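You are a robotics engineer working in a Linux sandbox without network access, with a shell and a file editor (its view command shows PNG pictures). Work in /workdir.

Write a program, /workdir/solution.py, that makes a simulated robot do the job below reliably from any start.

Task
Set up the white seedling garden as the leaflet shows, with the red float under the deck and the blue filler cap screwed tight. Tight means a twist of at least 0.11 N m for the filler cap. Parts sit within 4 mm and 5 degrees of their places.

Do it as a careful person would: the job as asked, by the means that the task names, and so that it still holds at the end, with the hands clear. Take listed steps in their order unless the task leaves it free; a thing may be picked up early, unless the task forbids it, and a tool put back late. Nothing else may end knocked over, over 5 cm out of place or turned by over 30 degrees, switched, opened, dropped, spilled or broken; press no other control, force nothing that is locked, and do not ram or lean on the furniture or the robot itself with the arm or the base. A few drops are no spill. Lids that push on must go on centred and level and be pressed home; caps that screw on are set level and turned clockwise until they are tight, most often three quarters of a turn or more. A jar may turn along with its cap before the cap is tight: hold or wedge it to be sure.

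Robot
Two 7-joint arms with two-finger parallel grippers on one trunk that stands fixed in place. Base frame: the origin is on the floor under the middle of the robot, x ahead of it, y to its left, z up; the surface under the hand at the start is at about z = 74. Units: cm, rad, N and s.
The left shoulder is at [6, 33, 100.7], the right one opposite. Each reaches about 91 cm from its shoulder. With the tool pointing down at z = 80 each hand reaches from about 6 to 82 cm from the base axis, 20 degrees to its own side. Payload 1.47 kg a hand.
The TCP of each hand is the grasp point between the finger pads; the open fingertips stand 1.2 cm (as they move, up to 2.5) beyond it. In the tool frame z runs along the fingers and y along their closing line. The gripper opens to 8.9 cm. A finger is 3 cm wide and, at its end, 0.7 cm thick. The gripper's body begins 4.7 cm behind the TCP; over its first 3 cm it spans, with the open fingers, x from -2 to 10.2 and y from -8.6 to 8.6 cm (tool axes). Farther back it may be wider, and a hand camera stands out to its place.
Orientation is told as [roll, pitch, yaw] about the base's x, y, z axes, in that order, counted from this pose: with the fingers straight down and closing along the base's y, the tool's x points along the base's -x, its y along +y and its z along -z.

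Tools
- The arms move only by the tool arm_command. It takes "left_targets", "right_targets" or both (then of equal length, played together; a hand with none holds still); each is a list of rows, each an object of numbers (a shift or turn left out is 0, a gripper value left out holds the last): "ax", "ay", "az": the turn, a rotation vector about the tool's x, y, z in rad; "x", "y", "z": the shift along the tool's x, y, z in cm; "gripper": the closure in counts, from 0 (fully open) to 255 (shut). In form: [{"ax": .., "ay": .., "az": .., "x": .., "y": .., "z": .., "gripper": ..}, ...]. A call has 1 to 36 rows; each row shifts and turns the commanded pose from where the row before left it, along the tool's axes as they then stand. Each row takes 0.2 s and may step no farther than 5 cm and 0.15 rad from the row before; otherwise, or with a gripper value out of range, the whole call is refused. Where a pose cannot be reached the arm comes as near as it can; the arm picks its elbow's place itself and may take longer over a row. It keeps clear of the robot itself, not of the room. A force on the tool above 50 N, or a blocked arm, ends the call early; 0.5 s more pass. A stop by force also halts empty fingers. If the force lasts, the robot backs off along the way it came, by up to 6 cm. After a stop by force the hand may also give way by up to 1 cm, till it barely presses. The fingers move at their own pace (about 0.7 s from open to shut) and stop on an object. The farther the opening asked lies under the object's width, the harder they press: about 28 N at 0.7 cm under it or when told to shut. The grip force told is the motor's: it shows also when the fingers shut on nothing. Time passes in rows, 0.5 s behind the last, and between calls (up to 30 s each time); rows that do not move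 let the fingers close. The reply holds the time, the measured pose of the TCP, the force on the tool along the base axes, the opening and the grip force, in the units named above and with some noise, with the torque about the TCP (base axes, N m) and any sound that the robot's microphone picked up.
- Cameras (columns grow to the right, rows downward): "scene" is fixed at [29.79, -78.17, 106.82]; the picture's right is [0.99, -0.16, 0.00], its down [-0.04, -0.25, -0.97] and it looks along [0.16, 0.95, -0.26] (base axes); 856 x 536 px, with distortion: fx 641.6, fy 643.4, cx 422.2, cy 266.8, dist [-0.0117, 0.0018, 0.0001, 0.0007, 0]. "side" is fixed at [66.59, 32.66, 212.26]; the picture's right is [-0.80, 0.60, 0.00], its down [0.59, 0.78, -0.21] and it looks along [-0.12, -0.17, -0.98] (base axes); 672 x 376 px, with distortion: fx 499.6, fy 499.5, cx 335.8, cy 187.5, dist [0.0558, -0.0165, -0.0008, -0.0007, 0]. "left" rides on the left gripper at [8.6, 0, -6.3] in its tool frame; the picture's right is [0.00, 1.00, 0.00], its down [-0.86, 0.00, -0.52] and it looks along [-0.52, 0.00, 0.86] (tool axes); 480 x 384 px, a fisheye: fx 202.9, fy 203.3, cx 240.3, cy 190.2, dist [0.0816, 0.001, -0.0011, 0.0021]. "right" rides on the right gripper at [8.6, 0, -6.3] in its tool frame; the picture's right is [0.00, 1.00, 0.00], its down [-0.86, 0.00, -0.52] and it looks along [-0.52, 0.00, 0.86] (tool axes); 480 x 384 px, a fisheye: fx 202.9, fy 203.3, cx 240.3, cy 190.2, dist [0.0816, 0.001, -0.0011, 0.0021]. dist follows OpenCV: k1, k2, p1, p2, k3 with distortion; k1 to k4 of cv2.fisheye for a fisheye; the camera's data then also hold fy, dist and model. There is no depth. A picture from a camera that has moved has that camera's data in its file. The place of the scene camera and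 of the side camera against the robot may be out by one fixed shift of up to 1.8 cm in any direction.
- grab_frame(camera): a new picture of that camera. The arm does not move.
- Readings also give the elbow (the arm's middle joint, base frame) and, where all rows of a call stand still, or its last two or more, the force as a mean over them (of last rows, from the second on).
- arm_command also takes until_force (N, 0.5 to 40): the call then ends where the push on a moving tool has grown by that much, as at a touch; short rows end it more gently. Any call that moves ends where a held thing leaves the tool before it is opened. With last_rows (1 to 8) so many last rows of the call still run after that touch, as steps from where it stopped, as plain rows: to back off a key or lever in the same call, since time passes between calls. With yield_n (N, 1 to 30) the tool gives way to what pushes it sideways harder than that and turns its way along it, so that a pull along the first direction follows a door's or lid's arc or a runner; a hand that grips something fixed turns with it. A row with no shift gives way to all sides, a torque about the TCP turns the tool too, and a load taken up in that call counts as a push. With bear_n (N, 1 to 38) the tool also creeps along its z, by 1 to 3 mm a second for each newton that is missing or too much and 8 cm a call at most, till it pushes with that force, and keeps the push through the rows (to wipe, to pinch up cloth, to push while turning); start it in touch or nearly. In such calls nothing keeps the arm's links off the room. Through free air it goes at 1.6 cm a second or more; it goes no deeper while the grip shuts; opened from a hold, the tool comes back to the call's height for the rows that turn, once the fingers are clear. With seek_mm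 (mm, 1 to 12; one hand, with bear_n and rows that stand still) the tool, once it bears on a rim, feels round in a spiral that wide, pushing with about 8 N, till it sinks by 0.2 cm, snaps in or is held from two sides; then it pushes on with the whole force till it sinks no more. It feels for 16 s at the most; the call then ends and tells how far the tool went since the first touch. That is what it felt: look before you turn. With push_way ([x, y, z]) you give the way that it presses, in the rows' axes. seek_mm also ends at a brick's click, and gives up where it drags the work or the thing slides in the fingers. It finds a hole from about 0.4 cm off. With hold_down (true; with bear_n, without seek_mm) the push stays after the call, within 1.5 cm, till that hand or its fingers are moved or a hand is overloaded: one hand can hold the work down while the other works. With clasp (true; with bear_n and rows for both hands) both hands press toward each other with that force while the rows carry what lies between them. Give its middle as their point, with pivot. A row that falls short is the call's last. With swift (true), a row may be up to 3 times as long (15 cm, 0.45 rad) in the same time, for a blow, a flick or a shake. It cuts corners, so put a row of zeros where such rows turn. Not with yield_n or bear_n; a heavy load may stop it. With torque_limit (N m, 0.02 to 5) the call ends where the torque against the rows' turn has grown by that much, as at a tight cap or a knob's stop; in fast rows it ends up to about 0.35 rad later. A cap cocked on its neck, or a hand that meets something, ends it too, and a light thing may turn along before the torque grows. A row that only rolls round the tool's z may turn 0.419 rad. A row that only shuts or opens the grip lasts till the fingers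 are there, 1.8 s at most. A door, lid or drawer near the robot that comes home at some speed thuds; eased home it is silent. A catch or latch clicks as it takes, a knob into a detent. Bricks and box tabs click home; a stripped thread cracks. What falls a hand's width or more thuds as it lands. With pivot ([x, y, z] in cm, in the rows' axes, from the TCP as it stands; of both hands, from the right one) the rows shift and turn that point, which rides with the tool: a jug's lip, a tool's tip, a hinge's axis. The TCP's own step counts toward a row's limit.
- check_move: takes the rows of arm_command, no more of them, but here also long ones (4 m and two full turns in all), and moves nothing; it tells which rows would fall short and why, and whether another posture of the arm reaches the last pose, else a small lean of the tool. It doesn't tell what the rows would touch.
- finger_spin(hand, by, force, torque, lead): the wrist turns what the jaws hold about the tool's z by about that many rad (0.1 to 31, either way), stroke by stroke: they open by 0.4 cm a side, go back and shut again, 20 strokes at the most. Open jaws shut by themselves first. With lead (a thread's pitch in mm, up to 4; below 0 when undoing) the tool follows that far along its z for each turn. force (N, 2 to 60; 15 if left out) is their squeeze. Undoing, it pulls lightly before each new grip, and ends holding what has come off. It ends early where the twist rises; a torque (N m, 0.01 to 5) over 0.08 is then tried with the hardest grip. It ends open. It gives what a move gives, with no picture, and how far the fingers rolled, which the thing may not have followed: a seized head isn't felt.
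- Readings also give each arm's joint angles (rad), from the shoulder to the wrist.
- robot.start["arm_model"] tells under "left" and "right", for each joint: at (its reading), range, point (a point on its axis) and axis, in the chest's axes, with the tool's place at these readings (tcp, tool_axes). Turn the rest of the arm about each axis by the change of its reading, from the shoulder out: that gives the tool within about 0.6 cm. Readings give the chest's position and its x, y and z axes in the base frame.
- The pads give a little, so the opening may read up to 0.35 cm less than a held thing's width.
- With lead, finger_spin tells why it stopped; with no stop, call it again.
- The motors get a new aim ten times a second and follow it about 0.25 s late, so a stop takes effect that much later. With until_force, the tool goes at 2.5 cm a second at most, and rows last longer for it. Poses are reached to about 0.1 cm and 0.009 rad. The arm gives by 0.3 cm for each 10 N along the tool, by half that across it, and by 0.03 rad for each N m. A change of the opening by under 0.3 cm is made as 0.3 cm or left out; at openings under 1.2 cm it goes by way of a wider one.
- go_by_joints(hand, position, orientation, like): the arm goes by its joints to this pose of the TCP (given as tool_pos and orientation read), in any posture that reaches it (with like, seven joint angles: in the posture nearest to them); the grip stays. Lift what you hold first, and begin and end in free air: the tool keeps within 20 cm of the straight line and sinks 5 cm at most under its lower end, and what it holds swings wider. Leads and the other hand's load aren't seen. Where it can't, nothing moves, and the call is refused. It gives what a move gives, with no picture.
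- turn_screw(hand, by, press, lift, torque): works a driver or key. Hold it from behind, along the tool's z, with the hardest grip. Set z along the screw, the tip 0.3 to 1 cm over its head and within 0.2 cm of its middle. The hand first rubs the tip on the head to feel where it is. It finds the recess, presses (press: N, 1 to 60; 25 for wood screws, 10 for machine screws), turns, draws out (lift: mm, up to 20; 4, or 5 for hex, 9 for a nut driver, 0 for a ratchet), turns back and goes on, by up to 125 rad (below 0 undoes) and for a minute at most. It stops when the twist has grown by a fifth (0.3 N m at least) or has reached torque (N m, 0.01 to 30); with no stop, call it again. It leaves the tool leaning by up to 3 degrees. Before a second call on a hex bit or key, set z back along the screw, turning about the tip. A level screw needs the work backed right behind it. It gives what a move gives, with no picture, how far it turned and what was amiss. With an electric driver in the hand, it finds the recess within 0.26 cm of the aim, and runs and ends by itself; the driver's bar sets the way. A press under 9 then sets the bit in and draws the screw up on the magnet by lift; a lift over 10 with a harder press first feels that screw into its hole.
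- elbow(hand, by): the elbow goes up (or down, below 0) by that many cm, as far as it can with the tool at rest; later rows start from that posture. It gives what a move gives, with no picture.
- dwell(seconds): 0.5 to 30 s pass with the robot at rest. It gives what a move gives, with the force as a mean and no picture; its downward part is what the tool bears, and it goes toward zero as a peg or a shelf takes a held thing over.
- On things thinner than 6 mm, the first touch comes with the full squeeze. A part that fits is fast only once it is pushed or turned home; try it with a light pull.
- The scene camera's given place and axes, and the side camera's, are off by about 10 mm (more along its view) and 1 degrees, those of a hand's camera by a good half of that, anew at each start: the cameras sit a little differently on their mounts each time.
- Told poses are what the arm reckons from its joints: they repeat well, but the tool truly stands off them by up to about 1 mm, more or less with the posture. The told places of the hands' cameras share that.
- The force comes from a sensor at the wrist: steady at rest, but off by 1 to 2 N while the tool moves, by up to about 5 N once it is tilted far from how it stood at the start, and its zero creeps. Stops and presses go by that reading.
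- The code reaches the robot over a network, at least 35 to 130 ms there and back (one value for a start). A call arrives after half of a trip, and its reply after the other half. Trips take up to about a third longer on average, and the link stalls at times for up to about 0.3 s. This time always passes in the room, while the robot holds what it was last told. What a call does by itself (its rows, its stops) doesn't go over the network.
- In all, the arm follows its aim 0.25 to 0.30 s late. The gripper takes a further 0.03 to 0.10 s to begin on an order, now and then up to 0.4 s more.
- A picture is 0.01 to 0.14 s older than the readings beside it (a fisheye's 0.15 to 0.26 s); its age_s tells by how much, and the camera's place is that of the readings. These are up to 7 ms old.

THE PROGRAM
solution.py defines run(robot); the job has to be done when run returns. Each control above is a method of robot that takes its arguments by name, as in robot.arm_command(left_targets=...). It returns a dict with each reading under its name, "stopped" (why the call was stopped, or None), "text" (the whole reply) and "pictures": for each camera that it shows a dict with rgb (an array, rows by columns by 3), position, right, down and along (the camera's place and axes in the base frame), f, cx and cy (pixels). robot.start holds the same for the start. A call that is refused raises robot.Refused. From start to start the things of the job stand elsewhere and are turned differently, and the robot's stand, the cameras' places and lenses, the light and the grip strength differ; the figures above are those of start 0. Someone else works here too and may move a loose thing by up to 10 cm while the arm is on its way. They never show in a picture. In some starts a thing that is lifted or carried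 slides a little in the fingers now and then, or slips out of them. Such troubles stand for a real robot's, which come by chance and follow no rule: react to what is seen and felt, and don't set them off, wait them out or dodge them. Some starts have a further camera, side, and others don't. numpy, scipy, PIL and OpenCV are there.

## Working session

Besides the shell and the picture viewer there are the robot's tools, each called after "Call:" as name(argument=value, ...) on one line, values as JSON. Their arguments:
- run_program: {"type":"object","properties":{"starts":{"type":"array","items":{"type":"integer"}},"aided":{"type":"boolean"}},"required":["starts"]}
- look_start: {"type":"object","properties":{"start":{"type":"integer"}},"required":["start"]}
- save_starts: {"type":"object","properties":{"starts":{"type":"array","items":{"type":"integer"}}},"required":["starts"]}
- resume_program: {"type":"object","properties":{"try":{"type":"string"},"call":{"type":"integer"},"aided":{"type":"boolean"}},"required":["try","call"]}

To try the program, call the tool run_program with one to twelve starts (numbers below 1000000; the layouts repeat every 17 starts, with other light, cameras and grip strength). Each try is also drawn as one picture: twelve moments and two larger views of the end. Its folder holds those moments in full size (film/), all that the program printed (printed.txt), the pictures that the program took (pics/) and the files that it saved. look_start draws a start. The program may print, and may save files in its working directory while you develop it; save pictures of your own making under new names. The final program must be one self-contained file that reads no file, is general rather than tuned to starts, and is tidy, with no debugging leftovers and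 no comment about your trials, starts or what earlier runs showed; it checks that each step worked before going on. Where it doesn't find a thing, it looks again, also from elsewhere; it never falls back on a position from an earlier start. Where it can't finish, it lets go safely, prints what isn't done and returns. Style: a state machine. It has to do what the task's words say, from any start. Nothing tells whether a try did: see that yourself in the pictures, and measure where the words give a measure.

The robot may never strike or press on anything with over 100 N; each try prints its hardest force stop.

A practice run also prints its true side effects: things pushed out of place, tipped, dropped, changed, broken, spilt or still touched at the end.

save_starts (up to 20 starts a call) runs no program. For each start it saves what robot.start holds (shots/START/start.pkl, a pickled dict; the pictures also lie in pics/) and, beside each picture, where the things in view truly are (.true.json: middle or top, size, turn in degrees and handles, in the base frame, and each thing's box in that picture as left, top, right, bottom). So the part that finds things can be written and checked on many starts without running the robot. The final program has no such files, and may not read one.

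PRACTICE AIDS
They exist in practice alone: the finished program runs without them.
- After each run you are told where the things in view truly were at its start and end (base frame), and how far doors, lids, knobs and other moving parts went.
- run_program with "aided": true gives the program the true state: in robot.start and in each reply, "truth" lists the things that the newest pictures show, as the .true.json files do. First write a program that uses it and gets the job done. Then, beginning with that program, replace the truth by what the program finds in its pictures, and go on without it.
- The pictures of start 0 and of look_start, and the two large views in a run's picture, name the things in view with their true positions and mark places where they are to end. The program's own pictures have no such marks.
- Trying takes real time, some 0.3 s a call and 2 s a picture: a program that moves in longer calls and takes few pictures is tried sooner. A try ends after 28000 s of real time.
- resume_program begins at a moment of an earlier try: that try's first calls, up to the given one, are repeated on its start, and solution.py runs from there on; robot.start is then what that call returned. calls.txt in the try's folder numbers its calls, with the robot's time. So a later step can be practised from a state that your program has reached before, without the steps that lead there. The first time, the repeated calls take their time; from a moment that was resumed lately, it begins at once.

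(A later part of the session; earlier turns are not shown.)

View /workdir/runs/050_start207/film.png

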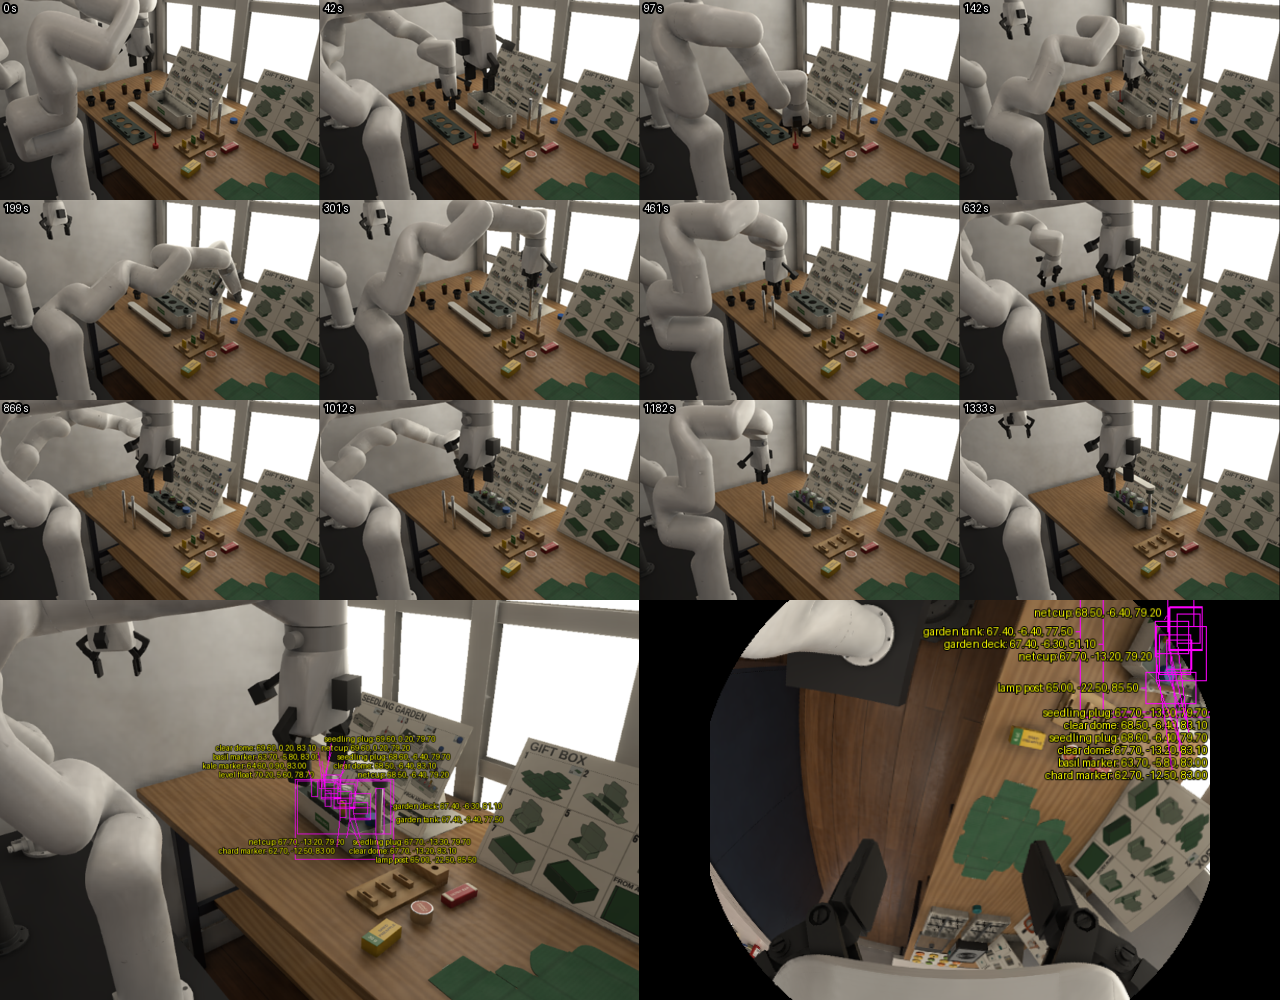

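```bash
cd /workdir && ls && wc -l src/*.py && cat build.sh
```

```text
__pycache__
a1.py
a10.py
a11.py
a12.py
a13.py
a14.py
a15.py
a2.py
a3.py
a4.py
a5.py
a6.py
a7.py
a8.py
a9.py
base0.py
build.sh
c1.py
dev
e1.py
e10.py
e11.py
e12.py
e13.py
e2.py
e3.py
e4.py
e5.py
e6.py
e7.py
e8.py
e9.py
ed.py
fake.py
jobs.pkl
k0.txt
k1.txt
k2.py
k3.py
k4.py
kin.py
l1.py
l2.py
lay.py
lib.py
m1.py
m2.py
m3.py
mkjobs.py
mkjobs2.py
mont.py
names.py
o1.txt
o2.txt
off.py
p004.pkl
p1.txt
p2.txt
pics
plans.py
resume.py
rooms.pkl
rooms.py
runs
shapefit.py
shots
show.py
sim.py
solution.py
src
src_020
src_031
src_032
src_034
src_040
src_046
start0
sum.py
surv.py
sv.py
t1.py
t10.py
t11.py
t12.py
t2.py
t3.py
t4.py
t5.py
t6.py
t7.py
t8.py
t9.py
top.py
tr.sh
tt.sh
u1.py
u2.py
u3.py
u4.py
v
vis0.py
w1.py
w2.py
w3.py
w4.py
w5.py
w6.py
w7.py
w8.py
x.py
x1.py
x2.py
x3.py
x4.py
x5.py
y1.py
y2.py
y3.py
y4.py
y5.py
y6.py
y7.py
y8.py
y9.py
z1.py
z2.py
z3.py
z4.py
z5.py
z6.py
z7.py
z8.py
z9.py
    99 src/a_head.py
    72 src/b_shape.py
    68 src/c_solid.py
   223 src/d_parts.py
   123 src/e_arm.py
   306 src/f_sight.py
   304 src/g_hand.py
   308 src/h_room.py
   225 src/i_plan.py
   414 src/j_job.py
  2142 total
#!/bin/bash
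# build.sh [dev files...] : concatenates src/*.py (+ dev files) into solution.py
cd /workdir; cat src/*.py "$@" | cat -s > /tmp/s.py
python3 - <<'P'
import re
s=open('/tmp/s.py').read()
s=re.sub(r'\n+(?=(def |class |# -----))',lambda m:'\n\n\n',s)
s=re.sub(r'(# -----[^\n]*)\n+(?=def |class )',r'\1\n\n',s)
s=re.sub(r'(\n    [^\n]*\n)\n(?=[A-Z#])',r'\1\n\n',s)
open('/workdir/solution.py','w').write(s.rstrip()+'\n')
P
python3 -m py_compile solution.py && wc -l solution.py
```

```bash
cd /workdir && cat src/a_head.py src/b_shape.py src/c_solid.py src/d_parts.py
```

```text
"""Assemble the seedling garden as its leaflet shows.

A state machine takes the leaflet's steps in order: float, deck, filler cap, net cups, plugs,
domes, markers, posts, lamp bar. Parts are found and measured by fitting their shapes to the
hand cameras' pictures, and each step is checked before the next begins. Units: cm, rad, N.
"""
from collections import namedtuple
from contextlib import suppress
from copy import copy
from itertools import chain, product

import cv2
import numpy as np
from scipy import ndimage
from scipy.sparse.csgraph import dijkstra
from scipy.spatial.transform import Rotation

TABLE = 74.0
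AHEAD, LEFT, UP = np.eye(3)
TOOL_DOWN = np.diag([-1.0, 1.0, -1.0])
HANDS = ("left", "right")


class Setback(Exception):
    """A step went wrong in a way that another attempt may mend."""


class Unreachable(Setback):
    """An arm has no clear posture or way for a move; it hasn't moved."""


# ---------------------------------------------------------------- poses (4 x 4 matrices)

def turn(vector):
    """The rotation matrix of a rotation vector."""
    return cv2.Rodrigues(np.asarray(vector, float))[0]


def turn_of(matrix):
    """The rotation vector of a rotation matrix or pose."""
    return Rotation.from_matrix(matrix[:3, :3]).as_rotvec()


def pose(position=(0, 0, 0), rotation=None):
    out = np.eye(4)
    out[:3, 3] = position
    if rotation is not None:
        out[:3, :3] = rotation
    return out


def upright(x, y, z, yaw=0.0):
    return pose((x, y, z), turn((0, 0, yaw)))


def spins(count):
    """So many even turns about z."""
    return [upright(0, 0, 0, 2 * np.pi * k / count) for k in range(count)]


def nudge(six):
    """The pose of three shifts and a rotation vector."""
    return pose(six[:3], turn(six[3:]))


def inverse(frame):
    return pose(-frame[:3, :3].T @ frame[:3, 3], frame[:3, :3].T)


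def carry(frame, points):
    """Points of a frame, or of each of a stack of frames, in the axes that it is given in."""
    shift = frame[:3, 3] if frame.ndim == 2 else frame[..., None, :3, 3]
    return np.asarray(points, float) @ frame[..., :3, :3].swapaxes(-1, -2) + shift


def raised(frame, height):
    return pose((0, 0, height)) @ frame


def yaw_of(frame):
    return float(np.arctan2(-frame[0, 1], frame[1, 1]))


def lean_of(frame):
    return float(np.arccos(np.clip(frame[2, 2], -1, 1)))


def wrap(angle, period=2 * np.pi):
    return (angle + period / 2) % period - period / 2


def norm(vectors):
    return np.linalg.norm(vectors, axis=-1)


def unit(vectors):
    return vectors / (norm(vectors)[..., None] + 1e-12)


# ---------------------------------------------------------------- shapes as sampled edges

def circle(radius, x=0.0, y=0.0, count=40):
    angle = np.arange(count) * 2 * np.pi / count
    return np.c_[x + radius * np.cos(angle), y + radius * np.sin(angle)]


def oblong(length, width, x=0.0, y=0.0, corner=0.0):
    """A rectangle's outline, anticlockwise, with rounded corners."""
    points = []
    for k, (sx, sy) in enumerate(((1, 1), (-1, 1), (-1, -1), (1, -1))):
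        steps = np.linspace(0.02, 0.98, 3 + int(4 * corner)) if corner else np.array([0.5])
        angle = (k + steps) * np.pi / 2
        points.append(np.c_[x + sx * (length / 2 - corner) + corner * np.cos(angle),
                            y + sy * (width / 2 - corner) + corner * np.sin(angle)])
    return np.vstack(points)


class Edges:
    """Points on a shape's edges, each with its tangent and the normals of its two faces.

    An edge counts where it is on the shape's outline; a painted one wherever its first face
    shows. colour names what is expected on the inner side of the edge; None allows anything.
    """

    def __init__(self, colour, starts, ends, first, second, is_painted=False, spacing=0.4):
        counts = np.maximum(1, np.round(norm(ends - starts) / spacing).astype(int))
        index = np.repeat(np.arange(len(starts)), counts)
        share = np.concatenate([(np.arange(n) + 0.5) / n for n in counts])[:, None]
        self.colour, self.is_painted = colour, is_painted
        self.points = starts[index] + share * (ends - starts)[index]
        self.tangents = unit(ends - starts)[index]
        self.first, self.second = first[index], second[index]

    def seen_from(self, eye):
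        """The visible points, their tangents and the ways that lead out of the colour."""
        one = np.sum(self.first * (eye - self.points), axis=1) > 0
        two = np.sum(self.second * (eye - self.points), axis=1) > 0
        keep = one if self.is_painted else one != two
        outward = self.second if self.is_painted else self.first + self.second
        return self.points[keep], self.tangents[keep], outward[keep]


def loft(colour, rings, hole=False, spacing=0.4):
    """The edges of a solid, or of a hole, through outlines at rising heights."""
    grid = np.array([np.c_[outline, np.full(len(outline), z)] for outline, z in rings])
    ahead = np.roll(grid, -1, axis=1)
    sides = unit(np.cross(ahead[:-1] - grid[:-1], grid[1:] - grid[:-1])) * (-1 if hole else 1)
    lid = np.broadcast_to(UP, grid[:1].shape)
    faces = np.concatenate([-lid, sides, lid])
    groups = [(grid, ahead, faces[:-1], faces[1:])]
    if not hole:
        groups.append((grid[:-1], grid[1:], np.roll(sides, 1, axis=1), sides))
    columns = [np.vstack([group[k].reshape(-1, 3) for group in groups]) for k in range(4)]
    return Edges(colour, *columns, spacing=spacing)


def prism(colour, outline, low, high, **options):
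    return loft(colour, [(outline, low), (outline, high)], **options)


def lathe(colour, profile, x=0.0, y=0.0, **options):
    return loft(colour, [(circle(radius, x, y), z) for radius, z in profile], **options)


def painted(colour, outline, z, turned=(0, 0, 0)):
    """An outline that has the colour inside, on a face that looks up until it is turned."""
    starts = np.c_[outline, np.full(len(outline), z)] @ turn(turned).T
    ends, face = np.roll(starts, -1, axis=0), turn(turned) @ UP
    return Edges(colour, starts, ends, np.broadcast_to(face, starts.shape),
                 unit(np.cross(ends - starts, face)), is_painted=True, spacing=0.25)


# ---------------------------------------------------------------- shapes as solids

Solid = namedtuple("Solid", "frame half radius colour")


def block(length, width, low, high, x=0.0, y=0.0, colour=None):
    """A box. One with a colour serves to spot its thing; if it has no height, for that alone."""
    half = np.array([length, width, high - low]) / 2
    return Solid(pose((x, y, (low + high) / 2)), half, norm(half), colour)


def peg(radius, low, high, x=0.0, y=0.0, colour=None):
    return block(2 * radius, 2 * radius, low, high, x, y, colour)._replace(radius=radius)


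def placed(frame, solids):
    return [solid._replace(frame=frame @ solid.frame) for solid in solids]


def beads(solids):
    """Spheres (x, y, z, radius) that roughly fill the solids."""
    rows = []
    for frame, half, _, _ in (solid for solid in solids if solid.half[2]):
        size = np.clip(half.min(), 0.8, 2.6)
        counts = np.ceil(half / size / 1.3).astype(int)
        axes = [np.linspace(-1, 1, n) * (h - size) * (n > 1) for h, n in zip(half, counts)]
        centres = np.stack(np.meshgrid(*axes), axis=-1).reshape(-1, 3)
        rows.append(np.c_[carry(frame, centres), np.full(len(centres), size)])
    return np.vstack(rows)


class Bodies:
    """Solids, each a box cut to a cylinder about its own z, stacked for many queries at once."""

    def __init__(self, solids):
        solids = [solid for solid in solids if solid.half[2]] or solids
        self.inward = np.array([inverse(solid.frame)[:3] for solid in solids], np.float32)
        self.halves = np.array([solid.half for solid in solids], np.float32).T[..., None]
        self.radii = np.array([solid.radius for solid in solids], np.float32)[:, None]

    def local(self, points):
        """The points' x, y and z in every solid's own frame."""
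        flat = np.reshape(points, (-1, 3)).astype(np.float32)
        return (self.inward[..., :3] @ flat.T + self.inward[..., 3:]).swapaxes(0, 1)

    def distance(self, points):
        """How far each point lies outside the nearest solid; below zero inside one."""
        local = self.local(points)
        x, y, z = np.abs(local) - self.halves
        side = np.hypot(np.maximum(x, 0), np.maximum(y, 0)) + np.minimum(np.maximum(x, y), 0)
        side = np.maximum(side, np.hypot(local[0], local[1]) - self.radii)
        gap = np.hypot(np.maximum(side, 0), np.maximum(z, 0)) + np.minimum(np.maximum(side, z), 0)
        return gap.min(axis=0).reshape(np.shape(points)[:-1])

    def hide(self, eye, points, slack=0.1):
        """Which points lie inside a solid, or behind one as the eye sees it."""
        start = self.local(eye)
        ray = self.local(points) - start + 1e-6
        one, two = (slack - self.halves - start) / ray, (self.halves - slack - start) / ray
        a = ray[0] ** 2 + ray[1] ** 2
        b = start[0] * ray[0] + start[1] * ray[1]
        c = start[0] ** 2 + start[1] ** 2 - (self.radii - slack) ** 2
        root = np.sqrt(np.maximum(b * b - a * c, 0))
        enter = np.maximum(np.minimum(one, two).max(axis=0), (-b - root) / a)
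        leave = np.minimum(np.maximum(one, two).min(axis=0), (-b + root) / a)
        return ((enter < leave) & (enter > 0) & (enter < 1)).any(axis=0)


# ---------------------------------------------------------------- the parts

# Colours as log(red / green), log(green / blue) and 0.3 log(brightness), less the table's.
COLOURS = {
    "white": (-0.23, -0.28, 0.1), "slate": (-0.37, -0.25, -0.14), "black": (-0.17, -0.24, -0.45),
    "brown": (0.13, 0.15, -0.42), "clear": (-0.17, -0.2, 0.07), "red": (1.0, -0.12, -0.17),
    "blue": (-0.7, -0.84, -0.05), "green": (-0.57, 0.38, -0.12), "purple": (0.1, -0.75, -0.15),
    "yellow": (0.0, 1.15, -0.08), "steel": (-0.2, -0.22, 0.0), "bright": (-0.25, -0.33, 0.3)}

# The fingertips reach down to point and close along a line over width, starting from opening.
# A grip with a cost is a second choice.
Grip = namedtuple("Grip", "point closing width opening cost", defaults=(0,))
# The least share of a thing's edges that must show where it stood, at its seat, and elsewhere;
# and where it stood, of those edges that lie across it.
Least = namedtuple("Least", "stayed seated found crosswise", defaults=(0.3, 0.4, 0.55, 0))
# A kind looks the same in so many places in one turn about its z; ROUND stands for any turn.
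# It can rest on a floor when turned about its y by any of its leans. Once it has toppled, it is
# taken by a pinch about a point.
Kind = namedtuple("Kind", "name solids edges places grips leans pinches least tell",
                  defaults=(1, (), (0,), (), Least(), None))
# A tell bears out a part whose edges could be mistaken. Of its points that face a camera, a
# share above low must have tints that pass the test, and a share above high leaves no doubt.
Tell = namedtuple("Tell", "points normals test low high")
ROUND, LYING, INVERTED = 24, np.pi / 2, np.pi

HOLE_XS, HOLE_Y, RAIL_Y = (-6.8, 0.0, 6.8), 1.2, -3.8
STEM_X, NECK_X, SOCKET_X = -12.2, 12.2, 16.3
PLATE, RAIL_TOP, NECK_TOP = 0.4, 1.9, 2.2
FOOT, FLOOR, LEDGE, RIM, SOCKET_TOP = 0.2, 0.55, 6.0, 7.07, 6.57

WELL = Kind("well", [peg(1.6, FLOOR, 2.0, STEM_X, HOLE_Y)],
            [prism(None, circle(1.6, STEM_X, HOLE_Y, 24), 0.5, 2.0, spacing=0.2)])

TANK = Kind(
    "tank",
    [block(30, 11, RIM, RIM, colour="white"), block(30, 11, 0, FLOOR), *WELL.solids]
    + [block(29.6, 0.7, 0, RIM, y=y) for y in (-5.15, 5.15)]
    + [block(0.7, 10.6, 0, RIM, x) for x in (-14.65, 14.65)]
    + [peg(1.37, 0, SOCKET_TOP, x) for x in (-SOCKET_X, SOCKET_X)]
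    + [peg(1.37, SOCKET_TOP, SOCKET_TOP, x, colour="white") for x in (-SOCKET_X, SOCKET_X)]
    + [block(30, 0.5, RIM, RIM, y=y, colour="white") for y in (-5.3, 5.3)],
    [prism("white", oblong(30, 11, corner=0.4), FOOT, RIM), *WELL.edges]
    + [prism("white", circle(1.37, x, 0, 24), FOOT, SOCKET_TOP) for x in (-SOCKET_X, SOCKET_X)])

# The deck is taken by its rail, or else by its neck, along the line to its centre of mass.
BALANCE = unit(np.array([11.7, 2.2, 0.0]))
DECK = Kind(
    "deck",
    [block(29.3, 10.3, 0, PLATE, colour="slate"), block(18.6, 1.25, PLATE, RAIL_TOP, y=RAIL_Y),
     peg(1.45, PLATE, NECK_TOP, NECK_X, HOLE_Y)],
    [prism("slate", oblong(29.3, 10.3), 0, PLATE),
     prism("slate", circle(0.7, STEM_X, HOLE_Y, 16), 0, PLATE, hole=True),
     painted("black", circle(1.05, NECK_X, HOLE_Y, 24), NECK_TOP)]
    + [prism("slate", circle(2.15, x, HOLE_Y), 0, PLATE, hole=True) for x in HOLE_XS]
    + [painted("black", oblong(2.55, 0.6, x, RAIL_Y), RAIL_TOP) for x in HOLE_XS],
    grips=[Grip((x, RAIL_Y, 1.2), closing, 1.25, 3.0, 0.1 * abs(x)) for x in (0, -3.4, 3.4)
           for closing in (LEFT, -LEFT)]
    + [Grip((NECK_X, HOLE_Y, 1.25), closing, 2.9, 4.5, 8) for closing in (BALANCE, -BALANCE)],
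    least=Least(0.54, 0.58, 0.6, 0.54))

FLOAT = Kind(
    "float", [peg(1.2, 0, 1.75, colour="red"), peg(0.3, 1.75, 8.1, colour="red")],
    [lathe("red", [(1.2, 0), (1.2, 1.75)]), lathe("red", [(0.3, 1.75), (0.3, 8.1)], spacing=0.25)],
    ROUND, [Grip((0, 0, 5.9), LEFT, 0.6, 2.6)], (0, LYING, 1.71),
    [Grip((0, 0, 6.0), LEFT, 0.6, 2.6), Grip((0, 0, 0.9), LEFT, 2.4, 4.0, 2)])

# A cap's mouth looks darker than its top.
CAP = Kind(
    "cap", [peg(1.76, 0, 1.77, colour="blue")],
    [lathe("blue", [(1.76, 0), (1.76, 1.77)]), painted(None, circle(1.5), 0, (0, INVERTED, 0))],
    ROUND, [Grip((0, 0, 0.7), LEFT, 3.5, 5.2)], (0, LYING, INVERTED),
    [Grip((0, 0, 1.6), LEFT, 3.5, 5.2), Grip((0, 0, 0.9), UP, 1.77, 3.4, 4)],
    tell=Tell(np.c_[circle(0.8, count=12), np.zeros(12)], -UP, lambda tints: tints[:, 2] < -0.13, 0.2, 0.6))

CUP = Kind(
    "net cup",
    [peg(1.6, 0, 3.75, colour="black"), peg(1.9, 2.4, 3.75), peg(2.55, 3.75, 4.1, colour="black"),
     peg(2.15, 4.1, 5.0)],
    [lathe("black", [(1.45, 0), (2.08, 3.8)]), lathe("black", [(2.53, 3.8), (2.53, 4.18)]),
     lathe("black", [(2.22, 4.18), (2.09, 4.98)])],
    ROUND, [Grip((0, 0, 3.1), LEFT, 5.0, 6.6), Grip((0, 0, 4.3), LEFT, 4.35, 5.9, 8)],
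    (0, 1.31, INVERTED), [Grip((0, 0, 3.9), LEFT, 5.0, 6.6), Grip((0, 0, 2.5), UP, 5.0, 6.6, 4)])

PLUG = Kind(
    "plug", [peg(1.33, 0, 3.5, colour="brown"), peg(1.58, 3.5, 5.2, colour="brown"),
             peg(1.0, 5.8, 6.6, colour="green")],
    [lathe("brown", [(1.24, 0), (1.41, 2.5), (1.67, 5.17)])],
    ROUND, [Grip((0, 0, 4.2), LEFT, 3.3, 4.9)], (0, 1.49, INVERTED),
    [Grip((0, 0, 4.8), LEFT, 3.3, 4.9), Grip((0, 0, 1.5), LEFT, 2.9, 4.5, 2)],
    tell=Tell(np.c_[circle(0.6, count=12), np.full(12, 6.2)], 0.8 * UP,
              lambda tints: tints[:, 1] - tints[:, 0] > 0.25, 0.1, 0.35))

# All shows through a dome, but nothing looks dark.
SHELL = lathe("clear", [(2.53, 0), (2.5, 3.7), (2.25, 4.1), (1.7, 4.5), (0.8, 4.6)])
DOME = Kind(
    "dome", [peg(2.5, 0, 4.5, colour="clear")],
    [SHELL, prism("clear", circle(2.4), 0, 0.05, hole=True)],
    ROUND, [Grip((0, 0, 1.8), LEFT, 5.0, 6.6)], (0, LYING, INVERTED),
    [Grip((0, 0, 2.6), LEFT, 5.0, 6.6), Grip((0, 0, 2.3), UP, 4.6, 6.2, 4)], Least(seated=0.33),
    Tell(SHELL.points, unit(SHELL.first + SHELL.second) * (SHELL.points[:, 2:] > 0.3),
         lambda tints: tints[:, 2] > -0.33, 0.8, 0.97))

MARKER_WIDTHS = ((1.5, 0), (2.1, 0.14), (2.4, 0.5), (2.4, 4.1), (2.1, 4.46), (1.5, 4.6))
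MARKERS = [Kind(
    colour + " marker", [block(0.3, 2.4, 0, 4.6, colour=colour)],
    [loft(colour, [(oblong(0.27, width), z) for width, z in MARKER_WIDTHS], spacing=0.2)]
    + [painted(None, oblong(0.5, 1.8, -3.33 * side), 0.135, (0, side * LYING, 0)) for side in (1, -1)],
    2, [Grip((0, 0, 2.6), LEFT, 2.4, 3.8)], (LYING,),
    [Grip((0, 0, 3.4), LEFT, 2.4, 3.8), Grip((0, 0, 2.3), UP, 4.6, 6.0, 4),
     Grip((0, 0, 2.8), AHEAD, 0.3, 2.0, 4)])
    for colour in ("green", "purple", "yellow")]

POST = Kind(
    "post", [peg(0.7, 0, 17, colour="steel")], [lathe(None, [(0.68, 0), (0.68, 17)])],
    ROUND, [Grip((0, 0, 13.5), LEFT, 1.4, 3.2)], (LYING,),
    [Grip((0, 0, z), LEFT, 1.4, 3.2, 0.2 * abs(z - 13)) for z in (13, 15.5, 9, 4)], Least(0.3, 0.45, 0.6))

BAR = Kind(
    "lamp bar",
    [block(36.4, 4.2, 2.2, 2.2, colour="white"), block(33, 4.2, 1.7, 2.75)]
    + [peg(1.85, 0, 2.75, x) for x in (-SOCKET_X, SOCKET_X)],
    [prism("bright", oblong(36.4, 4.2, corner=1.9), 1.7, 2.75)]
    + [prism("slate", circle(1.8, x, 0, 24), 0, 1.7) for x in (-SOCKET_X, SOCKET_X)],
    2, [Grip((x, 0, 1.5), LEFT, 4.2, 5.2, 0.1 * abs(x)) for x in (0, -3.4, 3.4)],
    least=Least(0.3, 0.45, 0.6))

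# The rack's y runs from its markers to its posts.
RACK_MARKERS, RACK_POSTS = (0.0, 5.0, -5.0), ((-2.62, 11.7), (2.62, 11.7))
RACK = Kind(
    "rack",
    [block(9.9, 18, 0, 1.1, y=2.55), block(9.9, 3.9, 0, 3.8, y=11.7)]
    + [block(4.7, 1.25, 1.1, 2.4, y=y) for y in RACK_MARKERS],
    [painted(None, oblong(9.9, 18, y=2.55), 1.1), painted(None, oblong(9.9, 3.9, y=11.7), 3.8)]
    + [painted(None, oblong(4.7, 1.25, y=y), 2.4) for y in RACK_MARKERS]
    + [painted("brown", circle(0.72, x, y, 16), 3.8) for x, y in RACK_POSTS])

# A leaflet leans back, toward its stand's y.
STAND = Kind("leaflet", [block(40, 13, 0, 4, y=10)] + [
    block(length, 6, 0, 0, length / 2 - 21.15, 3.2, "white") for length in (6, 30)], [])
SHEET = Kind("sheet", [block(42.3, 0.6, 0, 30.2, y=0.3)],
             [prism("white", oblong(42.3, 0.6, y=0.3), 0, 30.2, spacing=0.8)])
SHEET_ON_STAND = pose(rotation=turn((-0.49, 0, 0)))


def resting(kind, lean, floor):
    """The pose in which a thing of the kind lies on a floor at the given lean."""
    rotation = turn((0, lean, 0))
    heights = [edges.points @ rotation[2] for edges in kind.edges] if lean else [[0]]
    return pose((0, 0, floor - min(map(min, heights))), rotation)


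class Thing:
    """Something in the room. It rides on its base, a thing or a hand, if it has one."""

    def __init__(self, kind, frame=np.eye(4), base=None):
        self.kind, self.name, self.false_alarms = kind, kind.name, 0
        self.base, self.riders, self.local = None, [], frame
        self.mount(base, frame)

    @property
    def frame(self):
        return self.base.frame @ self.local if self.base else self.local

    @frame.setter
    def frame(self, frame):
        self.local = inverse(self.base.frame) @ frame if self.base else frame

    @property
    def middle(self):
        points = beads(self.kind.solids)[:, :3]
        return carry(self.frame, (points.min(axis=0) + points.max(axis=0)) / 2)

    @property
    def outline(self):
        return carry(self.frame, np.vstack([edges.points for edges in self.kind.edges]))

    @property
    def floor(self):
        return self.outline[:, 2].min()

    @property
    def lies_flat(self):
        """Whether it is so low that the fingertips can take it only with their very ends."""
        return self.middle[2] - self.floor < 0.3

    def mount(self, base, local=None):
        """Let it ride on another base, or on none, where it is or at the given place on it."""
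        frame = self.frame
        if self.base:
            self.base.riders.remove(self)
        if base:
            base.riders.append(self)
        self.base = base
        self.frame = frame
        if local is not None:
            self.local = local

    def root(self):
        return self.base.root() if isinstance(self.base, Thing) else self

    def group(self):
        """The thing and all that rides on it."""
        return [self] + [thing for rider in self.riders for thing in rider.group()]

    def solids(self, origin=np.eye(4)):
        """The solids of its group, as seen from the given frame."""
        return [solid for thing in self.group()
                for solid in placed(inverse(origin) @ thing.frame, thing.kind.solids)]


def loaded_rack():
    rack = Thing(RACK)
    for kind, y in zip(MARKERS, RACK_MARKERS):
        Thing(kind, upright(0, y, 1.2, np.pi / 2), rack)
    for x, y in RACK_POSTS:
        Thing(POST, pose((x, y, 1.0)), rack)
    return rack


def leaflet():
    return Thing(SHEET, SHEET_ON_STAND, Thing(STAND)).base
```

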